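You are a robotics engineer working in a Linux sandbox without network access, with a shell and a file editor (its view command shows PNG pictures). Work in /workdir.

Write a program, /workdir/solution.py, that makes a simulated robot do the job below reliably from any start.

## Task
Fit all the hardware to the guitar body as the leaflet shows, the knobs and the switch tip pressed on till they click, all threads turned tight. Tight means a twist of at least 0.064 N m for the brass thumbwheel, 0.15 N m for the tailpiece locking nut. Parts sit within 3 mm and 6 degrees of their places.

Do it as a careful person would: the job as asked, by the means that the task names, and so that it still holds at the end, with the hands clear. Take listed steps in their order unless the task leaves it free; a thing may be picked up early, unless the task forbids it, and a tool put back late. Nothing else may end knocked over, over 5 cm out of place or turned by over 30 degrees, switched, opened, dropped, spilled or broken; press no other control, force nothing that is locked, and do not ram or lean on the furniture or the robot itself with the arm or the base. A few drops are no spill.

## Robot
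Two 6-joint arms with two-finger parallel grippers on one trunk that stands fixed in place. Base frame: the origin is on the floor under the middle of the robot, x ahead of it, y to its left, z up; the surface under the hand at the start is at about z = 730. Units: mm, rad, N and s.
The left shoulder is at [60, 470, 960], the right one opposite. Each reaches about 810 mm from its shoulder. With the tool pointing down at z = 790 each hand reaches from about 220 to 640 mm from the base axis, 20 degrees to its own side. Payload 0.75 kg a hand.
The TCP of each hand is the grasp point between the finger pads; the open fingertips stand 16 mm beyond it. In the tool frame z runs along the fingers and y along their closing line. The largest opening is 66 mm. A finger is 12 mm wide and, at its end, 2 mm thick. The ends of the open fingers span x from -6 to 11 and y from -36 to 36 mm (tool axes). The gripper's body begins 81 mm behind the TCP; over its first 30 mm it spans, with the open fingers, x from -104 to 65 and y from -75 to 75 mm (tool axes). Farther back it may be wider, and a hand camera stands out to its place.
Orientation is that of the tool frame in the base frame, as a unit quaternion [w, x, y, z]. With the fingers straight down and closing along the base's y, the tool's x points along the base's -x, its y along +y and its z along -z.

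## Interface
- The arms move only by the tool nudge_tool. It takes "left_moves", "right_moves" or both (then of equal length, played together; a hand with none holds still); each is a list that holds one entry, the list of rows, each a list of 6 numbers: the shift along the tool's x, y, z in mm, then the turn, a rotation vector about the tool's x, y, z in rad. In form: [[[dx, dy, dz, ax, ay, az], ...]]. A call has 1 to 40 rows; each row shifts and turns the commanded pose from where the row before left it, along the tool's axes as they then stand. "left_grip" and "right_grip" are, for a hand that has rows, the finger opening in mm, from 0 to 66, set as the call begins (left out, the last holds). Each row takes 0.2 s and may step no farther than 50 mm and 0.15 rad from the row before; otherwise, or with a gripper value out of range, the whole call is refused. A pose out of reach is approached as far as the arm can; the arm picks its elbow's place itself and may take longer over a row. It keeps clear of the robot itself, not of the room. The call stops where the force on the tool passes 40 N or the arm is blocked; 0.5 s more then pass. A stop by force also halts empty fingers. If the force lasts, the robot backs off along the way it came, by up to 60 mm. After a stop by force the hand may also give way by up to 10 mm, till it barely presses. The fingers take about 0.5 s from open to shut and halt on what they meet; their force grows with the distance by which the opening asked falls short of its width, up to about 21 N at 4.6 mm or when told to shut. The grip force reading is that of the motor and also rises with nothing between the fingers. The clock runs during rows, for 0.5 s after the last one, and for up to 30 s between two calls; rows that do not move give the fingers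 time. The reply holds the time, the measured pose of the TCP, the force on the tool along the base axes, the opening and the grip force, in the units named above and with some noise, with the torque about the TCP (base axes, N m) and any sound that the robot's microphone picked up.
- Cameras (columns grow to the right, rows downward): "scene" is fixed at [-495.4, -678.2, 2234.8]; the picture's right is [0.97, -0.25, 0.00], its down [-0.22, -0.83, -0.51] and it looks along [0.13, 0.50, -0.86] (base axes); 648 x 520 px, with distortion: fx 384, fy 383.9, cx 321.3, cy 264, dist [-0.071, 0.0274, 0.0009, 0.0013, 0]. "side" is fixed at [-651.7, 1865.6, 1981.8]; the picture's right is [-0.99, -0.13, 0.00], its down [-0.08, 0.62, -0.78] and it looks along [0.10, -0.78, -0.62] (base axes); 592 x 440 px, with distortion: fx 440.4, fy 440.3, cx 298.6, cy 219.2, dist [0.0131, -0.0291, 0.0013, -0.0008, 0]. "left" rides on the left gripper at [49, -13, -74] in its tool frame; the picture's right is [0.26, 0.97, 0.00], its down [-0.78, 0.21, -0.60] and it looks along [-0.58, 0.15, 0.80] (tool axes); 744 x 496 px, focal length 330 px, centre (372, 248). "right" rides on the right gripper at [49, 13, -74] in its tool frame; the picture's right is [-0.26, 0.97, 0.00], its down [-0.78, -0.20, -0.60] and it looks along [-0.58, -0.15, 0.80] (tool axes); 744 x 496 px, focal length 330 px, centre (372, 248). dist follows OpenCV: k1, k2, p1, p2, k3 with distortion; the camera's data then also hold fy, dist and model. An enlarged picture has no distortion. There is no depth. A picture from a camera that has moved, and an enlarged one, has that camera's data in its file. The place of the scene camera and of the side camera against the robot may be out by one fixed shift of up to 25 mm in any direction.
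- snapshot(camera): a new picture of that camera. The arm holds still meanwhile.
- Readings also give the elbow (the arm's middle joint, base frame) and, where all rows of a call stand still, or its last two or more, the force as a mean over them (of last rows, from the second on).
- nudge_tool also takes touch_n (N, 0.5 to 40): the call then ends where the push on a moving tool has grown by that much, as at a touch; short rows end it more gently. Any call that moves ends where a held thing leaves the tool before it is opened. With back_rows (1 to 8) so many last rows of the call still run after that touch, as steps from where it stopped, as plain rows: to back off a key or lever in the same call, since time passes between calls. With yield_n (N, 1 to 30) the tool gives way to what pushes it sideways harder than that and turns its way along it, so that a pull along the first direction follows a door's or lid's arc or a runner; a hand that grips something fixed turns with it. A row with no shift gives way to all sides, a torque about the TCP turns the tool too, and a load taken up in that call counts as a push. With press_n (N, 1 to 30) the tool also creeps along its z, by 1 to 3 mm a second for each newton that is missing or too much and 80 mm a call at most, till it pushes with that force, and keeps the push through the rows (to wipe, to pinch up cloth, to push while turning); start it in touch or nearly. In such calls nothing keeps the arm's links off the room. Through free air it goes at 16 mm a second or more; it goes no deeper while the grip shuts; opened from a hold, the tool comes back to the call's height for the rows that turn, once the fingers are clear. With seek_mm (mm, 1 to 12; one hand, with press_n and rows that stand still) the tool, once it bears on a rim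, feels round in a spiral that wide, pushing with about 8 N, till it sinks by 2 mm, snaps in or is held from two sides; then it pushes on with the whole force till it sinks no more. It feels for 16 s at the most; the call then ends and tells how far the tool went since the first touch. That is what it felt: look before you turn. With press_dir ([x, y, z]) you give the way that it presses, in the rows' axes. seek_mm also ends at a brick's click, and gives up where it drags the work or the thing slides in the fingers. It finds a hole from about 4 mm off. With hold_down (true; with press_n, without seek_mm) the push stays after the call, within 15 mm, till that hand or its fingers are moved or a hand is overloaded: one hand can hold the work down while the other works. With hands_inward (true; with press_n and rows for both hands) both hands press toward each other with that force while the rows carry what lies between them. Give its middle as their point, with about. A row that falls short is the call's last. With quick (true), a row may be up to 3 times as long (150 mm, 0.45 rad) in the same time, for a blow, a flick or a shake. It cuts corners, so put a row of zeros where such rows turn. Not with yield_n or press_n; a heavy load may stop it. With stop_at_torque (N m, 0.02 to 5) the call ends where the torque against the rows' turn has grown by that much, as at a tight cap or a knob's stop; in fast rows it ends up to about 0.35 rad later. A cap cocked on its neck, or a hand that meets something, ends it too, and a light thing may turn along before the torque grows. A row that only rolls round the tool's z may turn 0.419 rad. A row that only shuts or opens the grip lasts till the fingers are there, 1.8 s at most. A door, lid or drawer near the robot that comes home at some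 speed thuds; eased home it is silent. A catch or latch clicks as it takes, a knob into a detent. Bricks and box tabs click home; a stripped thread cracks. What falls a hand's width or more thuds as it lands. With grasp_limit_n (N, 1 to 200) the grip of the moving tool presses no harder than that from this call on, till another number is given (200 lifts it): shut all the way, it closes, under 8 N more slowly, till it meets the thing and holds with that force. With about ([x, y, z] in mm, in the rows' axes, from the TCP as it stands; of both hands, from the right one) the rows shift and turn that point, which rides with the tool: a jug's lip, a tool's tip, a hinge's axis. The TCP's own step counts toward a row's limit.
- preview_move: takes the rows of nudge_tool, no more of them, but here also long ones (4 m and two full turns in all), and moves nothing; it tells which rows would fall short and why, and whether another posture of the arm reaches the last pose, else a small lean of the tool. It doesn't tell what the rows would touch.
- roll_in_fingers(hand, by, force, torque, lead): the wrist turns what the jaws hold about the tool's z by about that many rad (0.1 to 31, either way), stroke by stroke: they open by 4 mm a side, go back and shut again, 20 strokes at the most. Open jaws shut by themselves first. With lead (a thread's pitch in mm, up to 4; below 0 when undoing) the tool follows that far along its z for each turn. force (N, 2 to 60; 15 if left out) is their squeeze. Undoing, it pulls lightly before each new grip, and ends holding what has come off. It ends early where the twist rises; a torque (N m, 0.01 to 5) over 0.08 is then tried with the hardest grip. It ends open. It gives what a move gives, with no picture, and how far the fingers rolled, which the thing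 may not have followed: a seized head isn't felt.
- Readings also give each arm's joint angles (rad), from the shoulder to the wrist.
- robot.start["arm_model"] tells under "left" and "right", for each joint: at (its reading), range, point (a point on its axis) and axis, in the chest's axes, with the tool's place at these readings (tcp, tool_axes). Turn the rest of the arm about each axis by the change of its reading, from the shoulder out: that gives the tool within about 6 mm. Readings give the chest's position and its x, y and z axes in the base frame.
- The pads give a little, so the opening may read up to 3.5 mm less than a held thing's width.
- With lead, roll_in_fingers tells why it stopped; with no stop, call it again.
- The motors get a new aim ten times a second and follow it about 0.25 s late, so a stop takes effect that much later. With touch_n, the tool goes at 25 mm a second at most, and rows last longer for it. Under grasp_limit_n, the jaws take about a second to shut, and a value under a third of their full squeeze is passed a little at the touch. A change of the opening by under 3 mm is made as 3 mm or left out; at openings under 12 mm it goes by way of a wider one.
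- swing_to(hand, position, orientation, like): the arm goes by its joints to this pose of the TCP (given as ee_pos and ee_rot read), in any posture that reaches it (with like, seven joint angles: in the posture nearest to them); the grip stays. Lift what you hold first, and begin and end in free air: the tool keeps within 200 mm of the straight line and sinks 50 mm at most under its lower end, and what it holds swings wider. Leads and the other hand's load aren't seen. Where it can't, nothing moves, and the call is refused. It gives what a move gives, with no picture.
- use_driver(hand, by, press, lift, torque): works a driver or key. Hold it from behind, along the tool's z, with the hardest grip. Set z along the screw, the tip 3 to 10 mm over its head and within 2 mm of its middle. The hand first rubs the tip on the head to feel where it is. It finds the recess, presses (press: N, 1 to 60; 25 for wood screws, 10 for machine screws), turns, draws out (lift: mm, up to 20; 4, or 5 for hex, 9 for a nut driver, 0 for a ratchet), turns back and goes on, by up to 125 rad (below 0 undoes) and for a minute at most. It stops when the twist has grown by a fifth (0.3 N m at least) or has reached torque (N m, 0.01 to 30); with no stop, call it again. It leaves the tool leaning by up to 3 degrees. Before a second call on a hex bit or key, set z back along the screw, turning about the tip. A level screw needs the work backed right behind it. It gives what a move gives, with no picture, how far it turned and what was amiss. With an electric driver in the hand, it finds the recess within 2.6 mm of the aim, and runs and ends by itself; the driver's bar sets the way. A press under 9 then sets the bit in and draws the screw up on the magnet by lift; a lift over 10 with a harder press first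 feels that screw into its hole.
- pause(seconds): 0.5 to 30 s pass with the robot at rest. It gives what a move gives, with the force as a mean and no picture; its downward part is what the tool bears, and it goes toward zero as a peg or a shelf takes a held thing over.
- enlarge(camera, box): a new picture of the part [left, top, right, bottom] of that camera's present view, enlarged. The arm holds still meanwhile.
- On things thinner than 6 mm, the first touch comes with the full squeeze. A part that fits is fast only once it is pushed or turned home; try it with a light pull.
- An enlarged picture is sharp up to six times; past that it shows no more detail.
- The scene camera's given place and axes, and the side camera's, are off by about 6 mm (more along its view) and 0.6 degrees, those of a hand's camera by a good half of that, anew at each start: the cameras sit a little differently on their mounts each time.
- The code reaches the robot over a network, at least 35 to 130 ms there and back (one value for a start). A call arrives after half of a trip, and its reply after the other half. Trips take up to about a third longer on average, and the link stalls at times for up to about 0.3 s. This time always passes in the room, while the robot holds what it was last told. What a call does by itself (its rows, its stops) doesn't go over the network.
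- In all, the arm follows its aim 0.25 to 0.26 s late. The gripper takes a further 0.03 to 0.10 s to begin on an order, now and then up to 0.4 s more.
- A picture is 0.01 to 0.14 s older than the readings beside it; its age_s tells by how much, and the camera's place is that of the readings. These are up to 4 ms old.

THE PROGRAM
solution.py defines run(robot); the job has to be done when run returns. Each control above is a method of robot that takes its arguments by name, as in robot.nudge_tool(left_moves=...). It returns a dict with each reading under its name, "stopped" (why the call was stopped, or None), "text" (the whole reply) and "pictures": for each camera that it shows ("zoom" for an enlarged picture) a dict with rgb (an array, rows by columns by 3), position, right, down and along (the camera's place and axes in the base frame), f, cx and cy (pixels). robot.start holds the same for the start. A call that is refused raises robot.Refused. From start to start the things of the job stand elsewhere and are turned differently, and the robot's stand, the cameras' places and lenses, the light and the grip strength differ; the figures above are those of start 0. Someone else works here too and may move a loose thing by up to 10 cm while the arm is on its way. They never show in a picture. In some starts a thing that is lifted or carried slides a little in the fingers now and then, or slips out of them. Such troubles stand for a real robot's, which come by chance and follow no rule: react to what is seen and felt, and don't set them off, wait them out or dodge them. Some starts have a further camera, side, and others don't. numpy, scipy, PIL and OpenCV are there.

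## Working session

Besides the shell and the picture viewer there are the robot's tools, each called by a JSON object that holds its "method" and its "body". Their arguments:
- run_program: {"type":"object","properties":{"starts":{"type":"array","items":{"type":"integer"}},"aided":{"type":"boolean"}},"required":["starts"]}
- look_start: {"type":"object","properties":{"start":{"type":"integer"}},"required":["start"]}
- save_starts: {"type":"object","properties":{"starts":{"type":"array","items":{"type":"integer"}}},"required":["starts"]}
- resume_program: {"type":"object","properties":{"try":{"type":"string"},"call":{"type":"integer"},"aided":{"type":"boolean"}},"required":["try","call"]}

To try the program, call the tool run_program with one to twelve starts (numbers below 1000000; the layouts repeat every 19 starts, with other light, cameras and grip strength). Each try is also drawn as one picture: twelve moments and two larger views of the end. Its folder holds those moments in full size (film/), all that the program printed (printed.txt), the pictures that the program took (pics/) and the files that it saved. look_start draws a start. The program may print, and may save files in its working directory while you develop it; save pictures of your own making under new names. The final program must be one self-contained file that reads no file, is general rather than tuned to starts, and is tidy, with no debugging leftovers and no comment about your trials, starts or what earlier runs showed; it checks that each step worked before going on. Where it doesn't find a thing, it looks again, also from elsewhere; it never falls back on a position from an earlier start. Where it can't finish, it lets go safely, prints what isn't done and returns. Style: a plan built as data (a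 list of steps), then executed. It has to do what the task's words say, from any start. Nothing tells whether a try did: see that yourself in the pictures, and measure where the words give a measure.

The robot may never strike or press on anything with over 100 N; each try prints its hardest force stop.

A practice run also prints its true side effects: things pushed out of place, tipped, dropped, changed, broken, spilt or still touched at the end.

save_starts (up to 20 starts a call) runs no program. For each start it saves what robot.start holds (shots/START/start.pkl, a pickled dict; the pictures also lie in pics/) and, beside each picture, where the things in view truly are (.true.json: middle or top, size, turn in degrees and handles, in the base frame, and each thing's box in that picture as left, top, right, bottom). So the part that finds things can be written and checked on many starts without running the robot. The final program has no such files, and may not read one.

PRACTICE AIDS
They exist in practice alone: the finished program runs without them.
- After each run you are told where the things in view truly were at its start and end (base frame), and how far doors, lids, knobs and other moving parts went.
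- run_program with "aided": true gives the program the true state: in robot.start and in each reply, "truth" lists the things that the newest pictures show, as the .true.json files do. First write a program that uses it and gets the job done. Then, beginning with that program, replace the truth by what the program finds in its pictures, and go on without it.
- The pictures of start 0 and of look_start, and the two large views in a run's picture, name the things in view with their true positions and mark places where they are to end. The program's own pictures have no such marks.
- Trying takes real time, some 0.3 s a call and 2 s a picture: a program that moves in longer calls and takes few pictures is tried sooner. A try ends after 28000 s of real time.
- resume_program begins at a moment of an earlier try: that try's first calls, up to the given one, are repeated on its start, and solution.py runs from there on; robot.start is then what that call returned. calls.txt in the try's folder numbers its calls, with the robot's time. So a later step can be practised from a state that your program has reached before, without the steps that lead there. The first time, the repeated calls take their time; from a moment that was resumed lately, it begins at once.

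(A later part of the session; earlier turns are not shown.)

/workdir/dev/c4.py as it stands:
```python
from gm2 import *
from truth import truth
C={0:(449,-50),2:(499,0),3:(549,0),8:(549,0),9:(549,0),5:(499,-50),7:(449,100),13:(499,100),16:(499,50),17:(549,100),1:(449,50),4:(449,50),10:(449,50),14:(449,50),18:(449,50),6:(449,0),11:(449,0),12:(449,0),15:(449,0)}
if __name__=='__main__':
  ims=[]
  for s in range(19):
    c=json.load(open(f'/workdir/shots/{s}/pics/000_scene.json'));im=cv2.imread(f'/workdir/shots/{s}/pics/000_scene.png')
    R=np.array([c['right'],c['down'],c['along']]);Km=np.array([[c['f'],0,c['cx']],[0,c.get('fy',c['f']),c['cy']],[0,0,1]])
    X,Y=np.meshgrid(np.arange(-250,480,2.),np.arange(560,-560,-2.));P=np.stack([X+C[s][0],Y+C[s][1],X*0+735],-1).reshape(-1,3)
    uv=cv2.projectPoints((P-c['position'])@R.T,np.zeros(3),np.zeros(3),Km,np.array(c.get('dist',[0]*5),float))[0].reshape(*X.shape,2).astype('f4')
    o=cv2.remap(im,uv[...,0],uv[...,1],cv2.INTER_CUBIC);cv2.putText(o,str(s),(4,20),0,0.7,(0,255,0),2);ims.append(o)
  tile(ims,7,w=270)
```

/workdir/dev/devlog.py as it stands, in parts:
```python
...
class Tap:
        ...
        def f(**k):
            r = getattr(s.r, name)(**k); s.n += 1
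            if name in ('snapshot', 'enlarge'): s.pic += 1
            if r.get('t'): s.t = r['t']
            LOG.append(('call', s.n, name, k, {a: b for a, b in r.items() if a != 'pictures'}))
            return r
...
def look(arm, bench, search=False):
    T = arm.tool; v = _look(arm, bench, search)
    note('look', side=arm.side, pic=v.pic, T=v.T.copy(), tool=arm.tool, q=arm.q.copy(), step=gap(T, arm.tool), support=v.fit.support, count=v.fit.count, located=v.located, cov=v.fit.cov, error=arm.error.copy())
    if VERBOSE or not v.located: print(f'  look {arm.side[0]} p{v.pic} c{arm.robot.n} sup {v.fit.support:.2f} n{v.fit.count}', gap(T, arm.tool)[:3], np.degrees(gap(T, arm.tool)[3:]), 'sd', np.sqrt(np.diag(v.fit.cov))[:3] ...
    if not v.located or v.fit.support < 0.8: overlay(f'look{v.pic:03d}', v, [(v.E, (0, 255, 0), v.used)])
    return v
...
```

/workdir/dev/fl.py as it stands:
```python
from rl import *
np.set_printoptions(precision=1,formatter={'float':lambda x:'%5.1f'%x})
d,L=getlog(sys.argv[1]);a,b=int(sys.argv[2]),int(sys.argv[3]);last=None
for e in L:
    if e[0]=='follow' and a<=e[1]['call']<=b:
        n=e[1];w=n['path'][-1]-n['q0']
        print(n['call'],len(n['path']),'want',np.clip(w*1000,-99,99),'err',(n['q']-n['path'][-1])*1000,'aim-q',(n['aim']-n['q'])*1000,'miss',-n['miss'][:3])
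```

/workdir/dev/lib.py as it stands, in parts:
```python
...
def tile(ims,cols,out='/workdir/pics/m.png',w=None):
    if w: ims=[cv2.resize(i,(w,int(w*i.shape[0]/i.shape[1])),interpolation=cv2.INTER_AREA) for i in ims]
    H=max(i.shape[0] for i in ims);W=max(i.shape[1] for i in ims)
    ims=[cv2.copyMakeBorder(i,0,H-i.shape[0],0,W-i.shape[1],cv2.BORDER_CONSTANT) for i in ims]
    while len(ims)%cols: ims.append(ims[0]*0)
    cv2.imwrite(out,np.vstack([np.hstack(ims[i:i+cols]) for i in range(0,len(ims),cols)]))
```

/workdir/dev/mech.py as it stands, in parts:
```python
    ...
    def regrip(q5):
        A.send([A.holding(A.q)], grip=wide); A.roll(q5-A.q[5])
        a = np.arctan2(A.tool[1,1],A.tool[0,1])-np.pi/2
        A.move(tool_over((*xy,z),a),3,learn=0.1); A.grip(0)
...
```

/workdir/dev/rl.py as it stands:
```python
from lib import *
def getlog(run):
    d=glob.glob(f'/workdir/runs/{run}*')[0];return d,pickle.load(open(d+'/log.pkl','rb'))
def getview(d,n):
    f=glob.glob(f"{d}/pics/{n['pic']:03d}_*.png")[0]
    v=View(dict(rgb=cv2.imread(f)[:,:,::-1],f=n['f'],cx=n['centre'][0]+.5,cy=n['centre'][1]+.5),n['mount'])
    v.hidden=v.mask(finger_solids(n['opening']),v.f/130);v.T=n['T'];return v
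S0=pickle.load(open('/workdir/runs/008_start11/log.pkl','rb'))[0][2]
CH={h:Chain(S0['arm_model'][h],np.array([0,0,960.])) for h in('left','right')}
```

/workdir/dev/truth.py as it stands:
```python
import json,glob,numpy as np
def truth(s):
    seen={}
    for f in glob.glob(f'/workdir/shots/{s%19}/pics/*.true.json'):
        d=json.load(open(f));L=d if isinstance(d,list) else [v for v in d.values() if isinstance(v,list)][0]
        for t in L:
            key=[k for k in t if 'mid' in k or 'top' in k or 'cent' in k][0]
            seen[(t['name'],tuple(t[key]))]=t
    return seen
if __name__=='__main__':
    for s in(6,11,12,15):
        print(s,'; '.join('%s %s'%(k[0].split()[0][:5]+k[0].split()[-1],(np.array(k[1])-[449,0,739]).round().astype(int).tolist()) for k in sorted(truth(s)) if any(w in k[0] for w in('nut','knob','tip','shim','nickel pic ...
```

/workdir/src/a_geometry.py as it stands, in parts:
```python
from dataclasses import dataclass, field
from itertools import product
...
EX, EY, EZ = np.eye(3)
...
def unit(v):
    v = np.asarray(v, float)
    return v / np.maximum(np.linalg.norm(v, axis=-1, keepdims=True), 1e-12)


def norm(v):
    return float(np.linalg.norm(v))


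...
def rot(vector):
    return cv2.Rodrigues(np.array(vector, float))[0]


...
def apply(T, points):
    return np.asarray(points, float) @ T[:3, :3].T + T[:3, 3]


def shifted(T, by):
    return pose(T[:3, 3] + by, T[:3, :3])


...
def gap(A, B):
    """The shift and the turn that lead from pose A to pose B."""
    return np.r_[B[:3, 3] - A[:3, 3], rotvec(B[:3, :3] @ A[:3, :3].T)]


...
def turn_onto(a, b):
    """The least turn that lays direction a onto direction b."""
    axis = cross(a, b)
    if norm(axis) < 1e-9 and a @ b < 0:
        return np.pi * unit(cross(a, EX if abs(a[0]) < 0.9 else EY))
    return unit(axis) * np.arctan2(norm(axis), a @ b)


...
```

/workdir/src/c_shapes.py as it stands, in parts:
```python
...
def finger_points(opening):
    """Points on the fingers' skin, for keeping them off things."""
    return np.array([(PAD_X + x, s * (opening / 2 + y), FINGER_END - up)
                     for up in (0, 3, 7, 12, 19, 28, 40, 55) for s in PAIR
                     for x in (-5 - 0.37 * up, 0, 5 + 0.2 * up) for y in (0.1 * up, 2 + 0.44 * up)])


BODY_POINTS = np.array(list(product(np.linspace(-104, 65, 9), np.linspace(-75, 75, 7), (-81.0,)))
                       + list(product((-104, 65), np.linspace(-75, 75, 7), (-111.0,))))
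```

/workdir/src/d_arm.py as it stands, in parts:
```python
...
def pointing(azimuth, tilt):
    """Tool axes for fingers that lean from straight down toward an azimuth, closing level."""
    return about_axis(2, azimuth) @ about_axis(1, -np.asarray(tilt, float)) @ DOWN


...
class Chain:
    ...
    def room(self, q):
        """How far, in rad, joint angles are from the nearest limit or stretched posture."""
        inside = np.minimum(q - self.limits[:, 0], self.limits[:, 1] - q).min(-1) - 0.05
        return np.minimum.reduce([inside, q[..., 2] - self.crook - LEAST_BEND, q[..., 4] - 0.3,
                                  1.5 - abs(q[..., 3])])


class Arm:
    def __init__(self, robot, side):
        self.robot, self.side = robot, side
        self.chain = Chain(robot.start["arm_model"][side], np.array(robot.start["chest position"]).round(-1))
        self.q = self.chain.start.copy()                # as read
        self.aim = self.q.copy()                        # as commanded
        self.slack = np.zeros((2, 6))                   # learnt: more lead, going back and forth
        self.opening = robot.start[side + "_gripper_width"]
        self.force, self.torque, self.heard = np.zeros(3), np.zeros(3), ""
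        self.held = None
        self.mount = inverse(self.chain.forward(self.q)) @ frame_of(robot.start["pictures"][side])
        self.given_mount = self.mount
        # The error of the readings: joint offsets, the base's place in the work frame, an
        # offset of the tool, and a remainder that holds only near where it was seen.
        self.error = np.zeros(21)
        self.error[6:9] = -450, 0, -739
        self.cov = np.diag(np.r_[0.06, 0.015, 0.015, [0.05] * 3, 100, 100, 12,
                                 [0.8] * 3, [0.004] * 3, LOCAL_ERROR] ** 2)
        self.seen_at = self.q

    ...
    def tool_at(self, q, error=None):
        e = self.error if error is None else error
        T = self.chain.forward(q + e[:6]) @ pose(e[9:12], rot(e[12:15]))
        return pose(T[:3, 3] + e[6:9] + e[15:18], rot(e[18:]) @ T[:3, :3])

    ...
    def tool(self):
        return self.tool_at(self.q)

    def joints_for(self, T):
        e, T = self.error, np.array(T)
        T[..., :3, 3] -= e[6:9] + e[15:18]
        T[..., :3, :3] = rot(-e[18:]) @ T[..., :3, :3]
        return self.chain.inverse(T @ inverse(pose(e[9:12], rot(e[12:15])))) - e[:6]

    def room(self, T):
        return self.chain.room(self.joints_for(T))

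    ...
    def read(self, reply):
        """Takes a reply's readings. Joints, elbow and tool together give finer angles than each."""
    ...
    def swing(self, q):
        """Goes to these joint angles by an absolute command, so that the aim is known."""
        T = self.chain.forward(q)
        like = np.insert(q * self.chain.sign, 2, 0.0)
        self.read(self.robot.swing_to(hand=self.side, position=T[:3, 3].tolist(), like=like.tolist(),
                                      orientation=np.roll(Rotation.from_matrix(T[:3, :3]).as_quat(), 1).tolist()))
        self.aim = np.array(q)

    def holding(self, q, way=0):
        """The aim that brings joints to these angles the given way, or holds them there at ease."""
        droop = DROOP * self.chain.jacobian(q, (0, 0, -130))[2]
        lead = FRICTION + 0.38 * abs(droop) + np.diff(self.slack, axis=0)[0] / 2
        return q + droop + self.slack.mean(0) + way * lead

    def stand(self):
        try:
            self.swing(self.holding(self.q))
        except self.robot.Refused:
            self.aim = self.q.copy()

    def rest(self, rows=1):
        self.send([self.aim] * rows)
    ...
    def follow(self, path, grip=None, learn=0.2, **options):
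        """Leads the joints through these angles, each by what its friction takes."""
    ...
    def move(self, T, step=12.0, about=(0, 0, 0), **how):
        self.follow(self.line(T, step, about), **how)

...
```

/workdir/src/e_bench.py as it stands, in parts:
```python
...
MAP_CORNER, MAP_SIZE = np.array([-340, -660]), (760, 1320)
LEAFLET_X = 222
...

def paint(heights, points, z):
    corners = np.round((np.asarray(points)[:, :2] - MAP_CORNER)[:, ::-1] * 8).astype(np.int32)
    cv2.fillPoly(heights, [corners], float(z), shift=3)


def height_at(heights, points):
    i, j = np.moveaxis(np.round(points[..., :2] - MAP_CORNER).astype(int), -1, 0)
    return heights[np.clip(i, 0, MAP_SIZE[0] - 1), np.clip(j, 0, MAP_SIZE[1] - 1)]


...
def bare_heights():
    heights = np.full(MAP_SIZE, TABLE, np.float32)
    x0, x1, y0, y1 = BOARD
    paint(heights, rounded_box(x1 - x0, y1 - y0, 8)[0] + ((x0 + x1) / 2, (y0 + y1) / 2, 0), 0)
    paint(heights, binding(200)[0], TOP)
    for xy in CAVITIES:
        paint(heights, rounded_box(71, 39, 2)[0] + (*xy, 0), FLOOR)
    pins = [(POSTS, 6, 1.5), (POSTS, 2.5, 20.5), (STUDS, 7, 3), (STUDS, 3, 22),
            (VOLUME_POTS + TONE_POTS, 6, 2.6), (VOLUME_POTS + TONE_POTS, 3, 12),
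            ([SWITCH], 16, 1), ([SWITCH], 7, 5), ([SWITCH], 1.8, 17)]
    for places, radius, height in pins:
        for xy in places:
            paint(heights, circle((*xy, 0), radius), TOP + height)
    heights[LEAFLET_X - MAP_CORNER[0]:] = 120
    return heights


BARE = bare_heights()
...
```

View /workdir/pics/m.png

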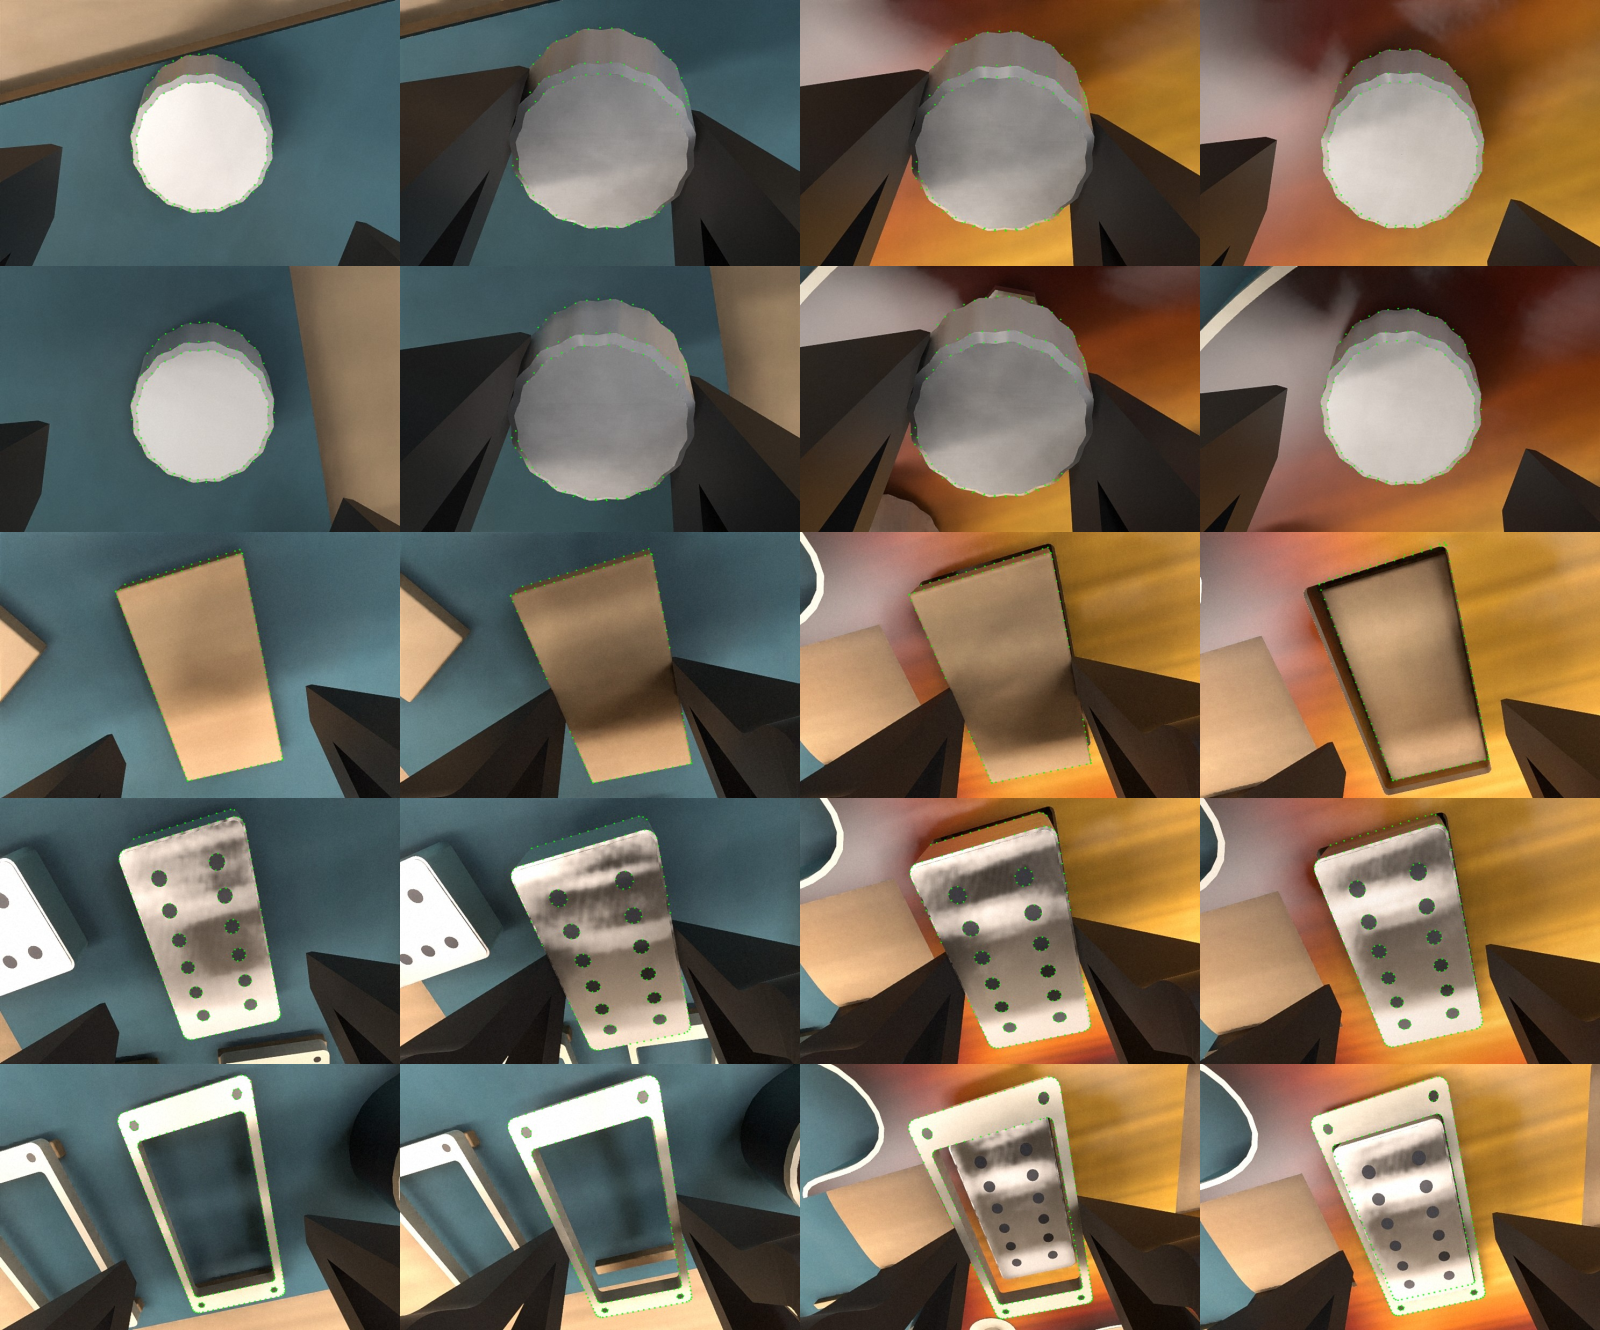

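```bash
cd /workdir/dev
python3 fl.py 020_start1 36 90 | cut -c1-190
```

```text
38 3 want [ 26.9   1.7   0.0 -52.4   0.6  52.6] err [ -0.2  -1.3  -0.4   1.6  -0.6   4.2] aim-q [  5.8  -8.4  -7.1  -2.8   1.6   0.4] miss [  0.4  -0.2   0.7]
40 37 want [ -8.3   0.3   3.3   5.4  -5.8  99.0] err [  0.2   0.4  -3.1  -2.4   5.7  -1.5] aim-q [  5.4 -33.4   4.0   1.1  -9.3   5.6] miss [ -0.3  -0.1   0.6]
43 3 want [  7.9  -0.5   7.7  -2.4  -7.8   9.1] err [  0.2   0.7   1.3  -2.0   0.6   3.2] aim-q [  5.4 -21.4  -0.4   0.6  -4.2   0.9] miss [ -0.6   0.3  -0.7]
45 37 want [ -9.8  -1.5   2.7   2.7  -4.8  99.0] err [  0.5   2.6  -2.6  -2.4   3.0   2.9] aim-q [  5.0 -35.5   3.3   1.2  -6.6   0.9] miss [ -0.2  -0.0  -0.6]
48 3 want [  7.7  -0.3   5.4   1.1  -4.8   7.1] err [  0.8  -0.2  -3.8  -0.7   5.0  -0.2] aim-q [  4.8 -20.7   4.5   1.7  -8.7   4.0] miss [  0.4  -0.0   1.1]
50 38 want [ -8.0   1.3   3.7   3.5  -7.9  99.0] err [  0.8  -1.6   0.0  -2.0   1.4   0.1] aim-q [  4.7 -31.4   1.1   0.9  -5.5   3.7] miss [  0.0   0.1   0.8]
53 2 want [  7.0   2.7   0.0  -0.7   0.8   7.3] err [ -0.1  -2.8   0.0  -0.9   1.4   1.4] aim-q [  5.6  -6.7  -7.4  -0.3  -0.4   2.4] miss [ -0.0  -0.3   1.4]
55 37 want [ -8.9   2.6   2.3   6.0  -6.7  99.0] err [ -0.2  -5.2   3.6  -0.4  -1.1   1.5] aim-q [  5.7 -27.8  -2.5  -0.6  -3.0   2.2] miss [ -0.2   0.0   1.7]
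58 3 want [  9.1   3.9   0.0  -3.2  -2.4  10.8] err [ -1.4   0.2  -0.3   2.9   0.9  -5.8] aim-q [  6.9  -9.4  -7.0  -4.0  -5.0   9.5] miss [ -0.2  -0.1  -0.0]
60 37 want [-10.1   1.4  -0.4  10.2  -1.7  99.0] err [ -0.5   1.1  -2.8   0.9   3.9   3.2] aim-q [  6.2 -34.1   3.9  -2.2  -8.2   1.0] miss [ -0.1  -0.1   0.2]
63 2 want [  9.8   1.8   0.0  -7.7   1.6  13.6] err [  2.3  -1.5   0.5  -4.3   2.0   7.4] aim-q [  3.3  -7.8  -7.9   2.9  -1.2  -3.1] miss [  0.1   0.6   0.6]
65 37 want [-10.8  -1.7   7.7   6.9 -13.2  99.0] err [ -0.9  -3.3   3.0   2.2  -0.4   0.8] aim-q [  6.3 -29.7  -1.9  -3.2  -3.8   2.8] miss [ -0.3   0.3   0.9]
68 3 want [  9.3   7.7 -11.3   1.7   3.5   8.5] err [ -1.6  -4.6  -2.2  -0.8   2.9  -1.5] aim-q [  7.0  -4.5 -13.5   1.9  -2.3   5.0] miss [ -0.0  -1.3   2.9]
70 37 want [ -5.9   5.2   3.1   4.2 -10.9  99.0] err [  5.6  10.0 -32.2  -2.3  30.3 -3337.3] aim-q [  0.0   0.0   0.0   0.0   0.0   0.0] miss [  3.9  -0.9   3.4]
73 4 want [ -4.0  18.0  -7.8   3.2   1.7  -5.5] err [  1.3 -19.1  -4.4   1.9  -2.2  -6.8] aim-q [ -6.6  10.3 -11.3  -0.7   2.5   2.7] miss [  4.1  -2.9  11.0]
80 12 want [  7.3  -2.4  65.8  -4.6 -27.6   9.3] err [ -0.0 -21.4   2.8   1.0 -11.7  -6.3] aim-q [  5.6 -11.6  -1.7  -1.9   7.5  10.0] miss [  3.4  -3.3  10.2]
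82 38 want [-10.3  23.1  -3.2  32.7 -13.6  99.0] err [ -2.4 -24.3   2.3  -4.0  27.7  -6.9] aim-q [  8.0  -7.8  -1.5   3.2 -31.0  11.1] miss [ -3.1   0.6  11.6]
85 9 want [ 14.1  31.8   0.0 -22.7  -4.6  24.8] err [  0.1 -22.9   0.2   1.5 -12.7  -7.7] aim-q [  5.5  15.3  -7.3  -2.5   9.5  12.0] miss [  4.4  -4.2  11.6]
```

```bash
cd /workdir/dev; python3 - <<'E'
s=open('../src/d_arm.py').read()
s=s.replace("                self.aim = self.q.copy()\n                if \"stop_at","                self.stand()\n                if \"stop_at")
s=s.replace('''        try:
            self.swing(self.holding(self.q))
        except self.robot.Refused:
            self.aim = self.q.copy()
''','''        """Takes up again after a stop, which leaves the aim unknown."""
        self.aim = self.holding(self.q)
        with suppress(self.robot.Refused):
            self.swing(self.aim)
''')
open('../src/d_arm.py','w').write(s)
s=open('../src/a_geometry.py').read()
s=s.replace("from dataclasses import","from contextlib import suppress\nfrom dataclasses import")
open('../src/a_geometry.py','w').write(s)
E
python3 - <<'E'
from lib import *
from truth import truth
exec([l for l in open('c4.py') if l.startswith('C=')][0]) if any(l.startswith('C=') for l in open('c4.py')) else print(open('c4.py').read()[:600])
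for s in range(19):
    T=truth(s);c=np.array([*C[s],739])
    out=[]
    for k,t in sorted(T.items()):
        n=k[0]
        if any(w in n for w in('nut','knob','switch tip','shim','nickel pickup')):
            p=(np.array(k[1])-c).round().astype(int)
            out.append('%s%d,%d,%d%s'%({'nut':'N','knob':n[0].upper(),'tip':'T','shim':'S','pickup':'P'}[n.split()[-1]],*p,'/%d'%t['tilt'] if t.get('tilt') else ''))
    print(s,C[s],' '.join(out))
tile([cv2.imread(f'/workdir/shots/{s}/pics/'+[f for f in os.listdir(f'/workdir/shots/{s}/pics') if f.endswith('left.png')][0]) for s in range(19)],5,w=372)
E
```

```text
0 (449, -50) B-166,260,7 B-84,293,7 S-120,-319,4 S-110,-258,4 P-9,-258,10 P9,-419,1 N-19,276,6 N-19,328,6 W-134,377,4/37 W-25,233,7
1 (449, 50) B-180,180,3/27 B42,388,-2 S-156,-338,4 S-110,-258,4 P-11,-360,10 P2,-276,10 N-19,276,6 N-19,369,6 W-158,252,7 W-67,351,7
2 (499, 0) B-126,250,7 B-74,230,7 S-178,-371,1/20 S-110,-258,4 P-9,-258,10 P9,-362,10 N-19,276,6 N-19,328,6 W-81,381,3/26 W-62,330,7
3 (549, 0) B-77,234,7 S-130,-261,4 S-121,-351,4 P-9,-334,10 P-9,-258,10 T61,397,-4/90 N-19,276,6 N-19,328,6 W-180,193,3/28 W-129,255,7
4 (449, 50) B-185,377,-2 S-148,-234,4 S-141,-347,4 P-9,-258,10 P-5,-358,10 N-19,276,6 N-5,313,6 W-83,368,7 W-73,316,7
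5 (499, -50) B-165,268,7 B-85,386,-2 S-160,-364,4 S-110,-258,4 P-9,-258,10 P129,-403,1 N-19,276,6 N-15,385,0/90 W-168,360,7 W-96,336,7
6 (449, 0) B-76,388,-2 B31,388,-2 S-98,-361,4 S-91,-273,4 P2,-388,6/16 P4,-260,10 N-19,276,6 N-6,332,6 W-180,215,3/27 W-147,340,7
7 (449, 100) B-179,54,3/31 B-132,229,7 S-110,-288,4 S2,-240,4 P-9,-334,10 P11,-402,1 N-19,305,6 N-9,386,0/90 W-164,299,7 W-78,236,7
8 (549, 0) B-184,287,-2 B-167,384,-2 S-163,-360,4 S-110,-258,4 P-9,-334,10 P-9,-258,10 N-19,276,6 N-19,328,6 W-129,337,7 W3,390,-2
9 (549, 0) B-187,73,-2 B-187,176,-2 S-140,-362,4 S-136,-264,4 P-9,-334,10 P-9,-258,10 N-19,276,6 N-10,361,6 W-188,372,-2 W-125,390,-2
10 (449, 50) B-182,389,-2 B-169,245,7 S-142,-365,4 S-110,-258,4 P-9,-258,10 P-4,-404,1 N-23,379,1/37 N-19,276,6 W-184,117,-2 W-104,385,-2
11 (449, 0) B-180,97,3/27 B-43,235,7 S-121,-366,4 S-78,-271,4 P-9,-258,10 P5,-358,10 N-19,276,6 N-10,349,6 W-134,342,7 W-99,232,7
12 (449, 0) B-167,320,7 B-115,239,7 S-153,-384,1/12 S-122,-267,4 P-14,-373,9/18 P-9,-258,10 N-17,306,6 N-15,352,6 W-180,247,3/28 W-47,256,7
13 (499, 100) B-187,189,-2 B-128,335,7 S-158,-341,4 S-110,-258,4 P-12,-377,8/20 P-9,-258,10 T-71,301,5/90 N-19,328,6 W-188,294,-2 W-123,257,7
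14 (449, 50) B-144,270,7 B-36,255,7 S-136,-364,4 S-110,-258,4 P-9,-334,10 P-9,-258,10 N-32,298,6 N6,387,0/90 W-88,232,7 W-61,357,7
15 (449, 0) B-111,390,-2 B-49,230,7 S-102,-378,3/11 S-96,-241,4 P-9,-334,10 P-9,-258,10 N-19,276,6 N-19,328,6 W-105,315,7 W-56,390,-2
16 (499, 50) B-164,339,7 B-70,260,7 S-146,-248,4 S-137,-335,4 P-9,-334,10 P-9,-258,10 N-19,328,6 N0,274,6 W-177,253,3/35 W-63,385,-2
17 (549, 100) B-179,322,3/30 B-126,251,7 S-157,-385,1/10 S-110,-258,4 P-9,-258,10 P13,-404,1 N-19,328,6 N-3,267,6 W-184,230,-2 W-73,265,7
18 (449, 50) B-187,305,-2 B-47,388,-2 S-155,-264,4 S-148,-386,1/10 P-9,-258,10 P-8,-391,6/12 T-96,353,5/90 N-19,328,6 N22,389,0/90 W-185,170,-2
```

View /workdir/pics/m.png

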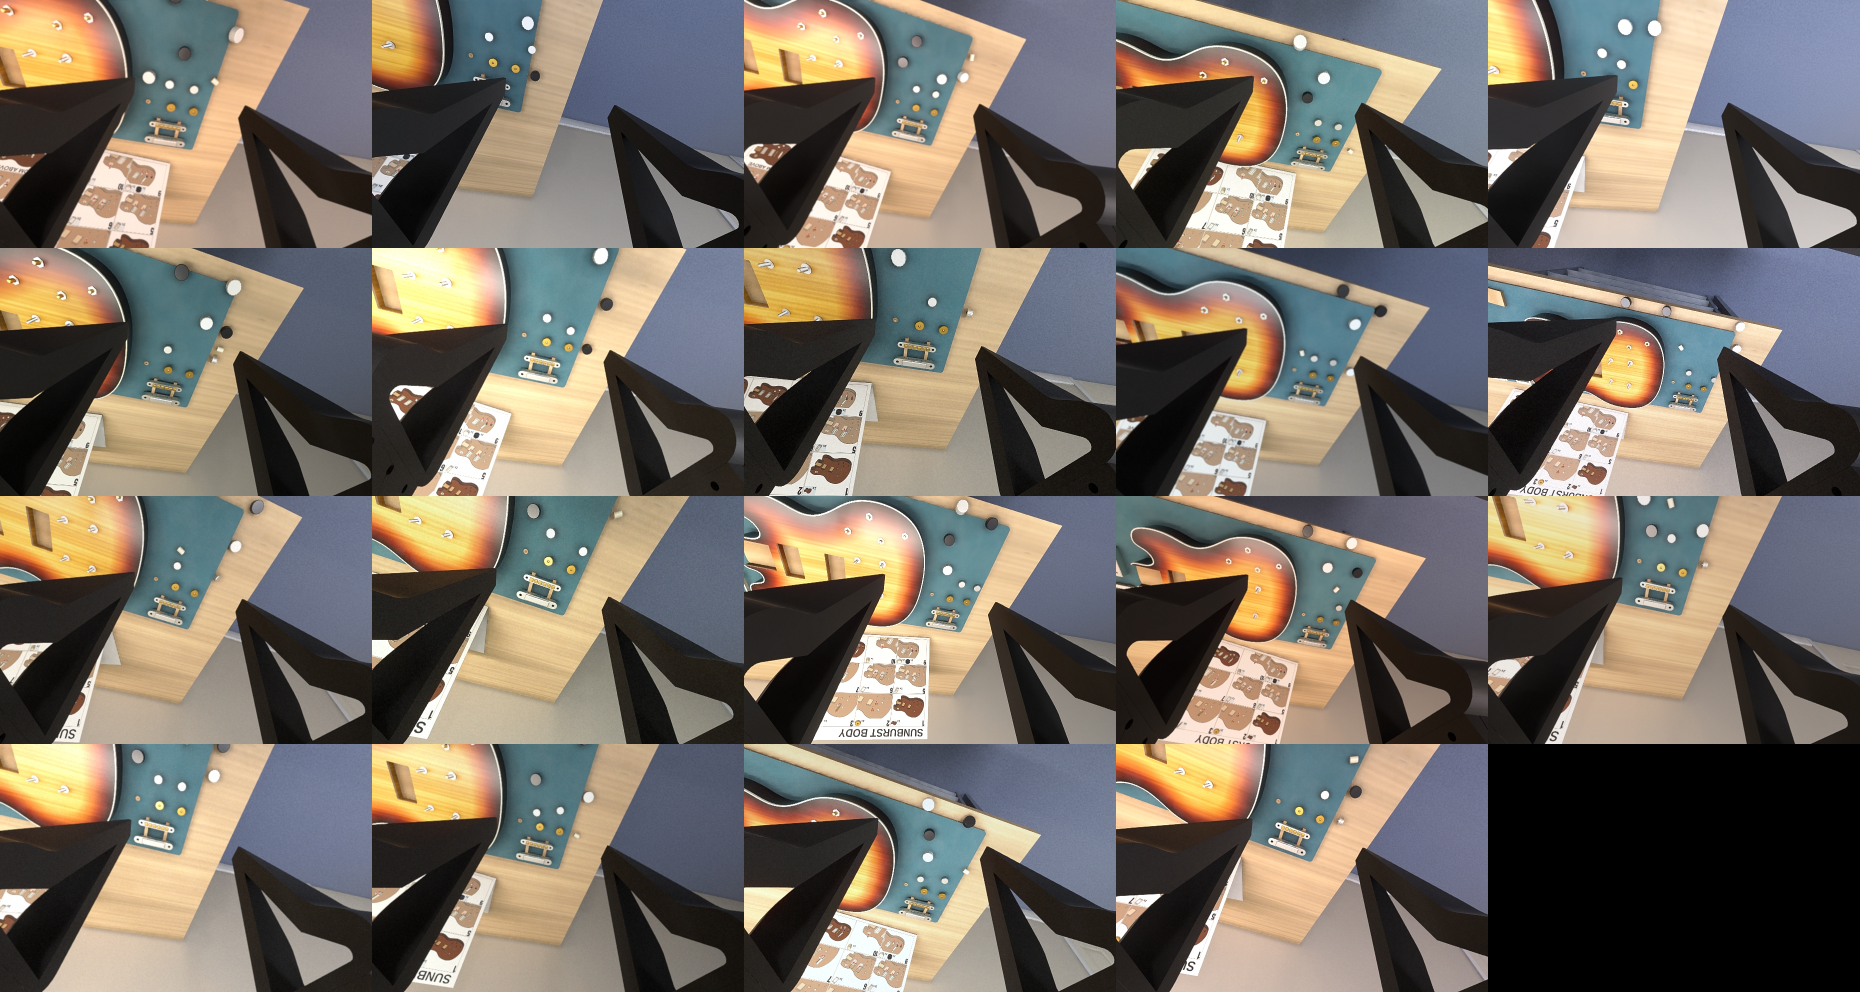

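```bash
cd /workdir; python3 - <<'E'
s=open('src/c_shapes.py').read()
a=s.index('BODY_POINTS =')
s=s[:a]+'''BODY_POINTS = np.array(list(product(np.linspace(-104, 65, 9), np.linspace(-75, 75, 7), (-81.0,)))
                       + list(product((-104, 65), np.linspace(-75, 75, 7), (-111.0,)))
                       + list(product((-70, 70), (-60, 0, 60), (-160.0, -220.0))))


'''
open('src/c_shapes.py','w').write(s)
s=open('src/e_bench.py').read()
s=s.replace("heights[LEAFLET_X - MAP_CORNER[0]:] = 120","heights[LEAFLET_X - MAP_CORNER[0]:] = 300")
s=s.replace("def paint(heights","""def carried(poses, points):
    \"\"\"Points, given in a frame, for many poses of that frame.\"\"\"
    return points @ np.swapaxes(poses[..., :3, :3], -1, -2) + poses[..., None, :3, 3]


def poses_of(positions, axes):
    shape = np.broadcast_shapes(np.shape(positions)[:-1], axes.shape[:-2])
    T = np.tile(np.eye(4), (*shape, 1, 1))
    T[..., :3, :3], T[..., :3, 3] = axes, positions
    return T


def paint(heights""")
open('src/e_bench.py','w').write(s)
E
cat > src/g_travel.py <<'E'
# ----------------------------------------------------------------------------
# Getting about, and looking round.
# ----------------------------------------------------------------------------
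CRUISE = 88.0       # a hand on its way keeps all of itself and its load above this


def hand_points(arm):
    points = [finger_points(66), finger_points(0), BODY_POINTS]
    return np.vstack(points + ([apply(arm.held.T, arm.held.kind.corners)] if arm.held else []))


def raised(arm, T):
    return shifted(T, max(CRUISE - apply(T, hand_points(arm))[:, 2].min(), 0) * EZ)


def rise(arm):
    T = raised(arm, arm.tool)
    if T[2, 3] > arm.tool[2, 3] + 8:
        arm.move(T, 20, learn=0.1)


def travel(arm, T, grip=None):
    """Rises, goes across by the joints, and ends at or above pose T."""
    rise(arm)
    T = raised(arm, T)
    turn = arm.joints_for(T) - arm.q
    count = int(1.5 * max(abs(turn).max() / 0.14, norm(gap(arm.tool, T)[:3]) / 45)) + 1
    shares = np.arange(1, count + 1) / count
    path = [arm.q + turn * s * s * (3 - 2 * s) for s in shares]
    lifted = arm.joints_for([raised(arm, arm.tool_at(q)) for q in path])
    arm.follow([high if abs(high - q).max() < 0.6 else q for q, high in zip(path, lifted)], grip, learn=0.1)


def effort(arm, q):
    return abs(q - arm.q) @ np.array([1, 1, 1, 0.5, 0.5, 0.3])


def viewpoints(arm, targets, distance):
    """Poses within reach from which the camera sees a target clear of the fingers, and their cost."""
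    ray = arm.mount[:3, :3] @ unit([0, -100, 330])
    azimuth, lean = np.meshgrid(np.arange(16) * np.pi / 8, [-0.25, 0, 0.25, 0.5, 0.75])
    axes = pointing(azimuth.ravel(), lean.ravel()) @ rot(turn_onto(ray, EZ))
    poses = poses_of(np.reshape(targets, (-1, 1, 3)) - axes @ (distance * ray + arm.mount[:3, 3]), axes).reshape(-1, 4, 4)
    q, points = arm.joints_for(poses), carried(poses, hand_points(arm)[::3])
    fine = (arm.chain.room(q) > 0.1) & (points[..., 0].max(1) < LEAFLET_X - 30) & (points[..., 2].min(1) > CRUISE - 8)
    return poses[fine], (np.tile(abs(lean.ravel()), len(poses) // lean.size) + 0.15 * effort(arm, q))[fine]


def covered(arm, poses, places):
    """For each pose of the tool, which places its camera would see well, with the fingers shut."""
    cameras = poses @ arm.mount
    rays = places - cameras[:, None, :3, 3]
    local = rays @ cameras[:, :3, :3]
    u, v = np.moveaxis(330 * local[..., :2] / np.maximum(local[..., 2:], 1), -1, 0)
    free = (abs(u) < 320) & (abs(v) < 200) & (v < -25 + 0.25 * abs(u))
    return free & (unit(rays)[..., 2] < -0.72)


def tour(arm, bench, places, distance=230):
    """Looks at these places from above, and gives the pictures one by one."""
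    places = np.c_[places, height_at(BARE, places)]
    while len(places):
        poses, cost = viewpoints(arm, places[::len(places) // 25 + 1], distance)
        if not len(poses):
            return
        seen = covered(arm, poses, places)
        best = int((seen.mean(1) - 0.25 * cost).argmax())
        if not seen[best].any():
            return
        travel(arm, poses[best], grip=0)
        yield look(arm, bench)
        places = places[~seen[best]]


def grid(x0, x1, y0, y1, step):
    return np.array(list(product(np.arange(x0, x1 + 0.1, step), np.arange(y0, y1 + 0.1, step))))


E
cat > /tmp/t.py <<'E'
from rl import *
import types
for run,side in(('020_start20','left'),('020_start20','right')):
    d,L=getlog(run);n=[e[1] for e in L if e[0]=='view' and e[1]['side']==side and e[1]['opening']<1 and e[1]['f']<340][0]
    v=getview(d,n);im=v.rgb[:,:,::-1].copy();im[v.hidden>0,2]=255
    vv,u=np.mgrid[:496,:744];u=u-372;vv=vv-248;free=(abs(u)<320)&(abs(vv)<200)&(vv<-25+.25*abs(u));im[free,1]=im[free,1]//2+127
    globals().setdefault('ims',[]).append(im)
tile(ims,2)
E
cd dev; PYTHONPATH=$PYTHONPATH:. python3 /tmp/t.py
```

```text
Traceback (most recent call last):
  File "/tmp/t.py", line 5, in <module>
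    v=getview(d,n);im=v.rgb[:,:,::-1].copy();im[v.hidden>0,2]=255
  File "/workdir/dev/rl.py", line 5, in getview
    f=glob.glob(f"{d}/pics/{n['pic']:03d}_*.png")[0]
      ~~~~~~~~~~~~~~~~~~~~~~~~~~~~~~~~~~~~~~~~~~~^^^
IndexError: list index out of range
```

View /workdir/pics/m.png

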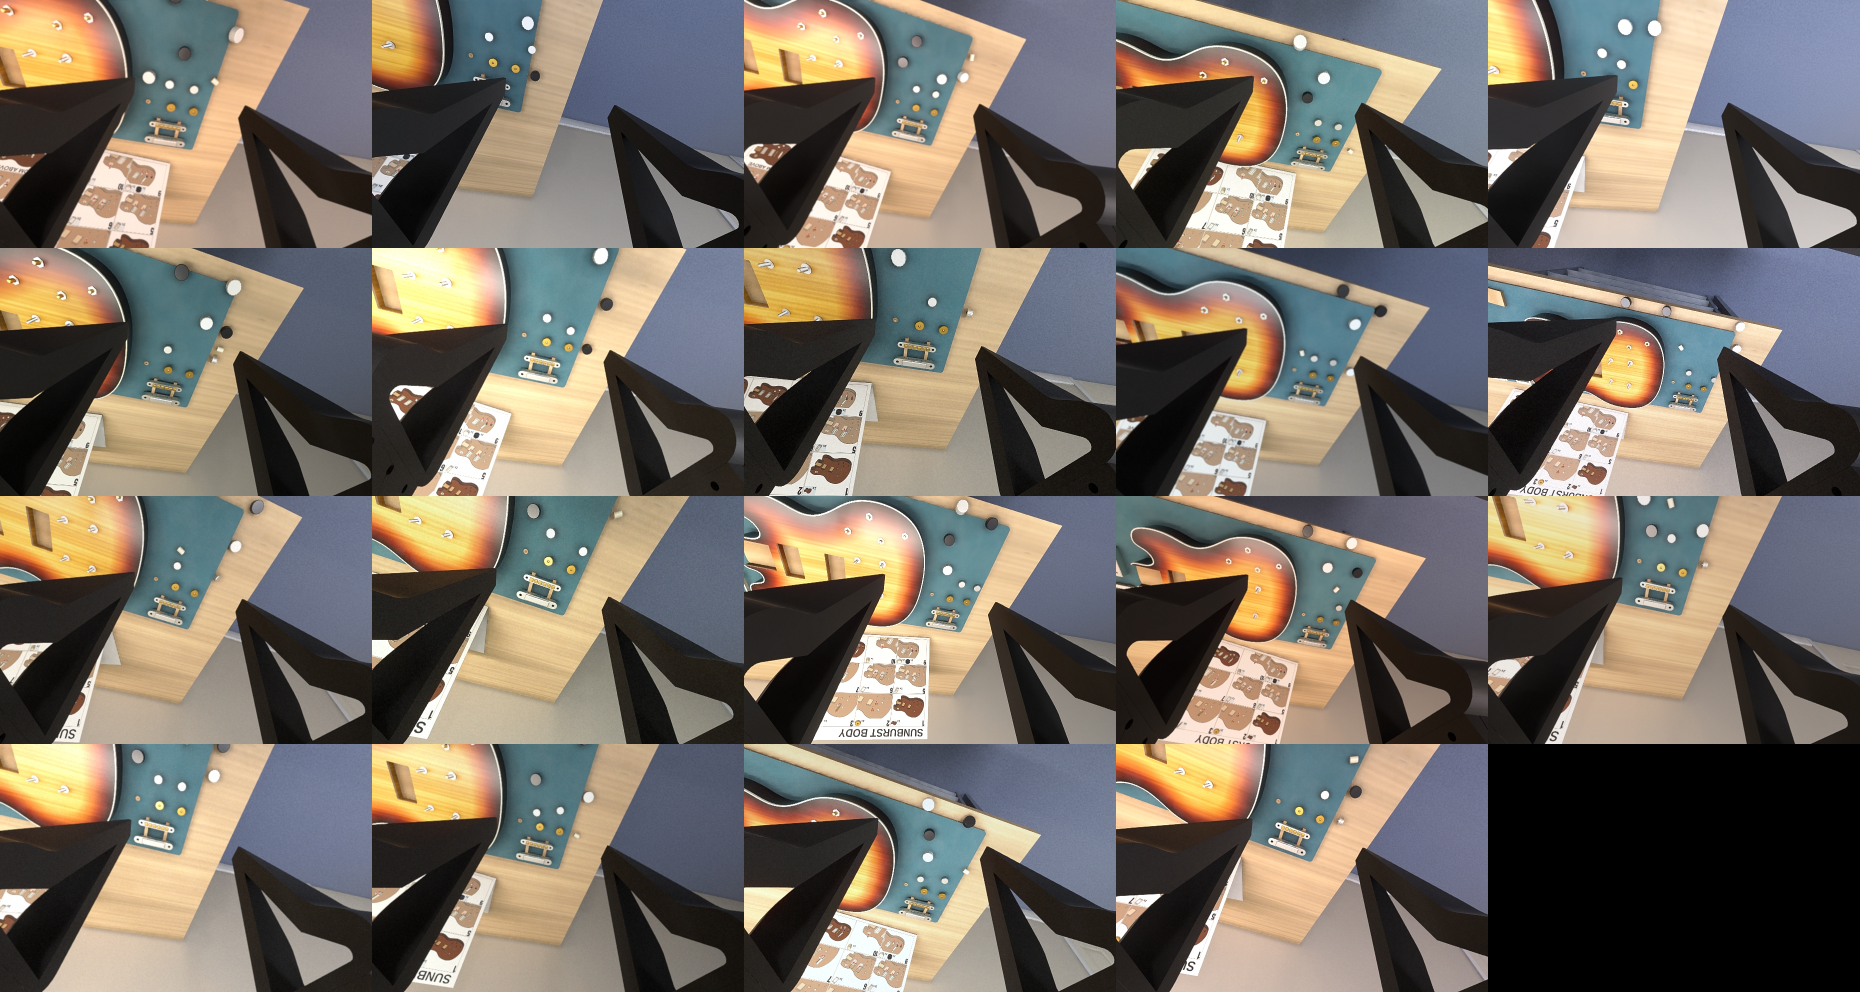

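```bash
cd /workdir; ls runs/020_start20/pics | head -50 | tr '\n' ' '; ls runs/020_start20/pics | wc -l; du -sh runs; df -h /workdir | tail -1
```

```text
000_left.json 000_left.png 000_right.json 000_right.png 000_scene.json 000_scene.png 000_side.json 000_side.png 006_left.json 006_left.png 009_left.json 009_left.png 011_left.json 011_left.png 014_left.json 014_left.png 016_left.json 016_left.png 020_left.json 020_left.png 021_zoom.json 021_zoom.png 027_zoom.json 027_zoom.png 032_left.json 032_left.png 034_zoom.json 034_zoom.png 053_left.json 053_left.png 054_zoom.json 054_zoom.png 075_left.json 075_left.png 076_zoom.json 076_zoom.png 082_zoom.json 082_zoom.png 087_left.json 087_left.png 088_zoom.json 088_zoom.png 104_left.json 104_left.png 105_zoom.json 105_zoom.png 125_right.json 125_right.png 128_right.json 128_right.png 98
406M	runs
/dev/vda        252G  2.0G   80G   3% /
```

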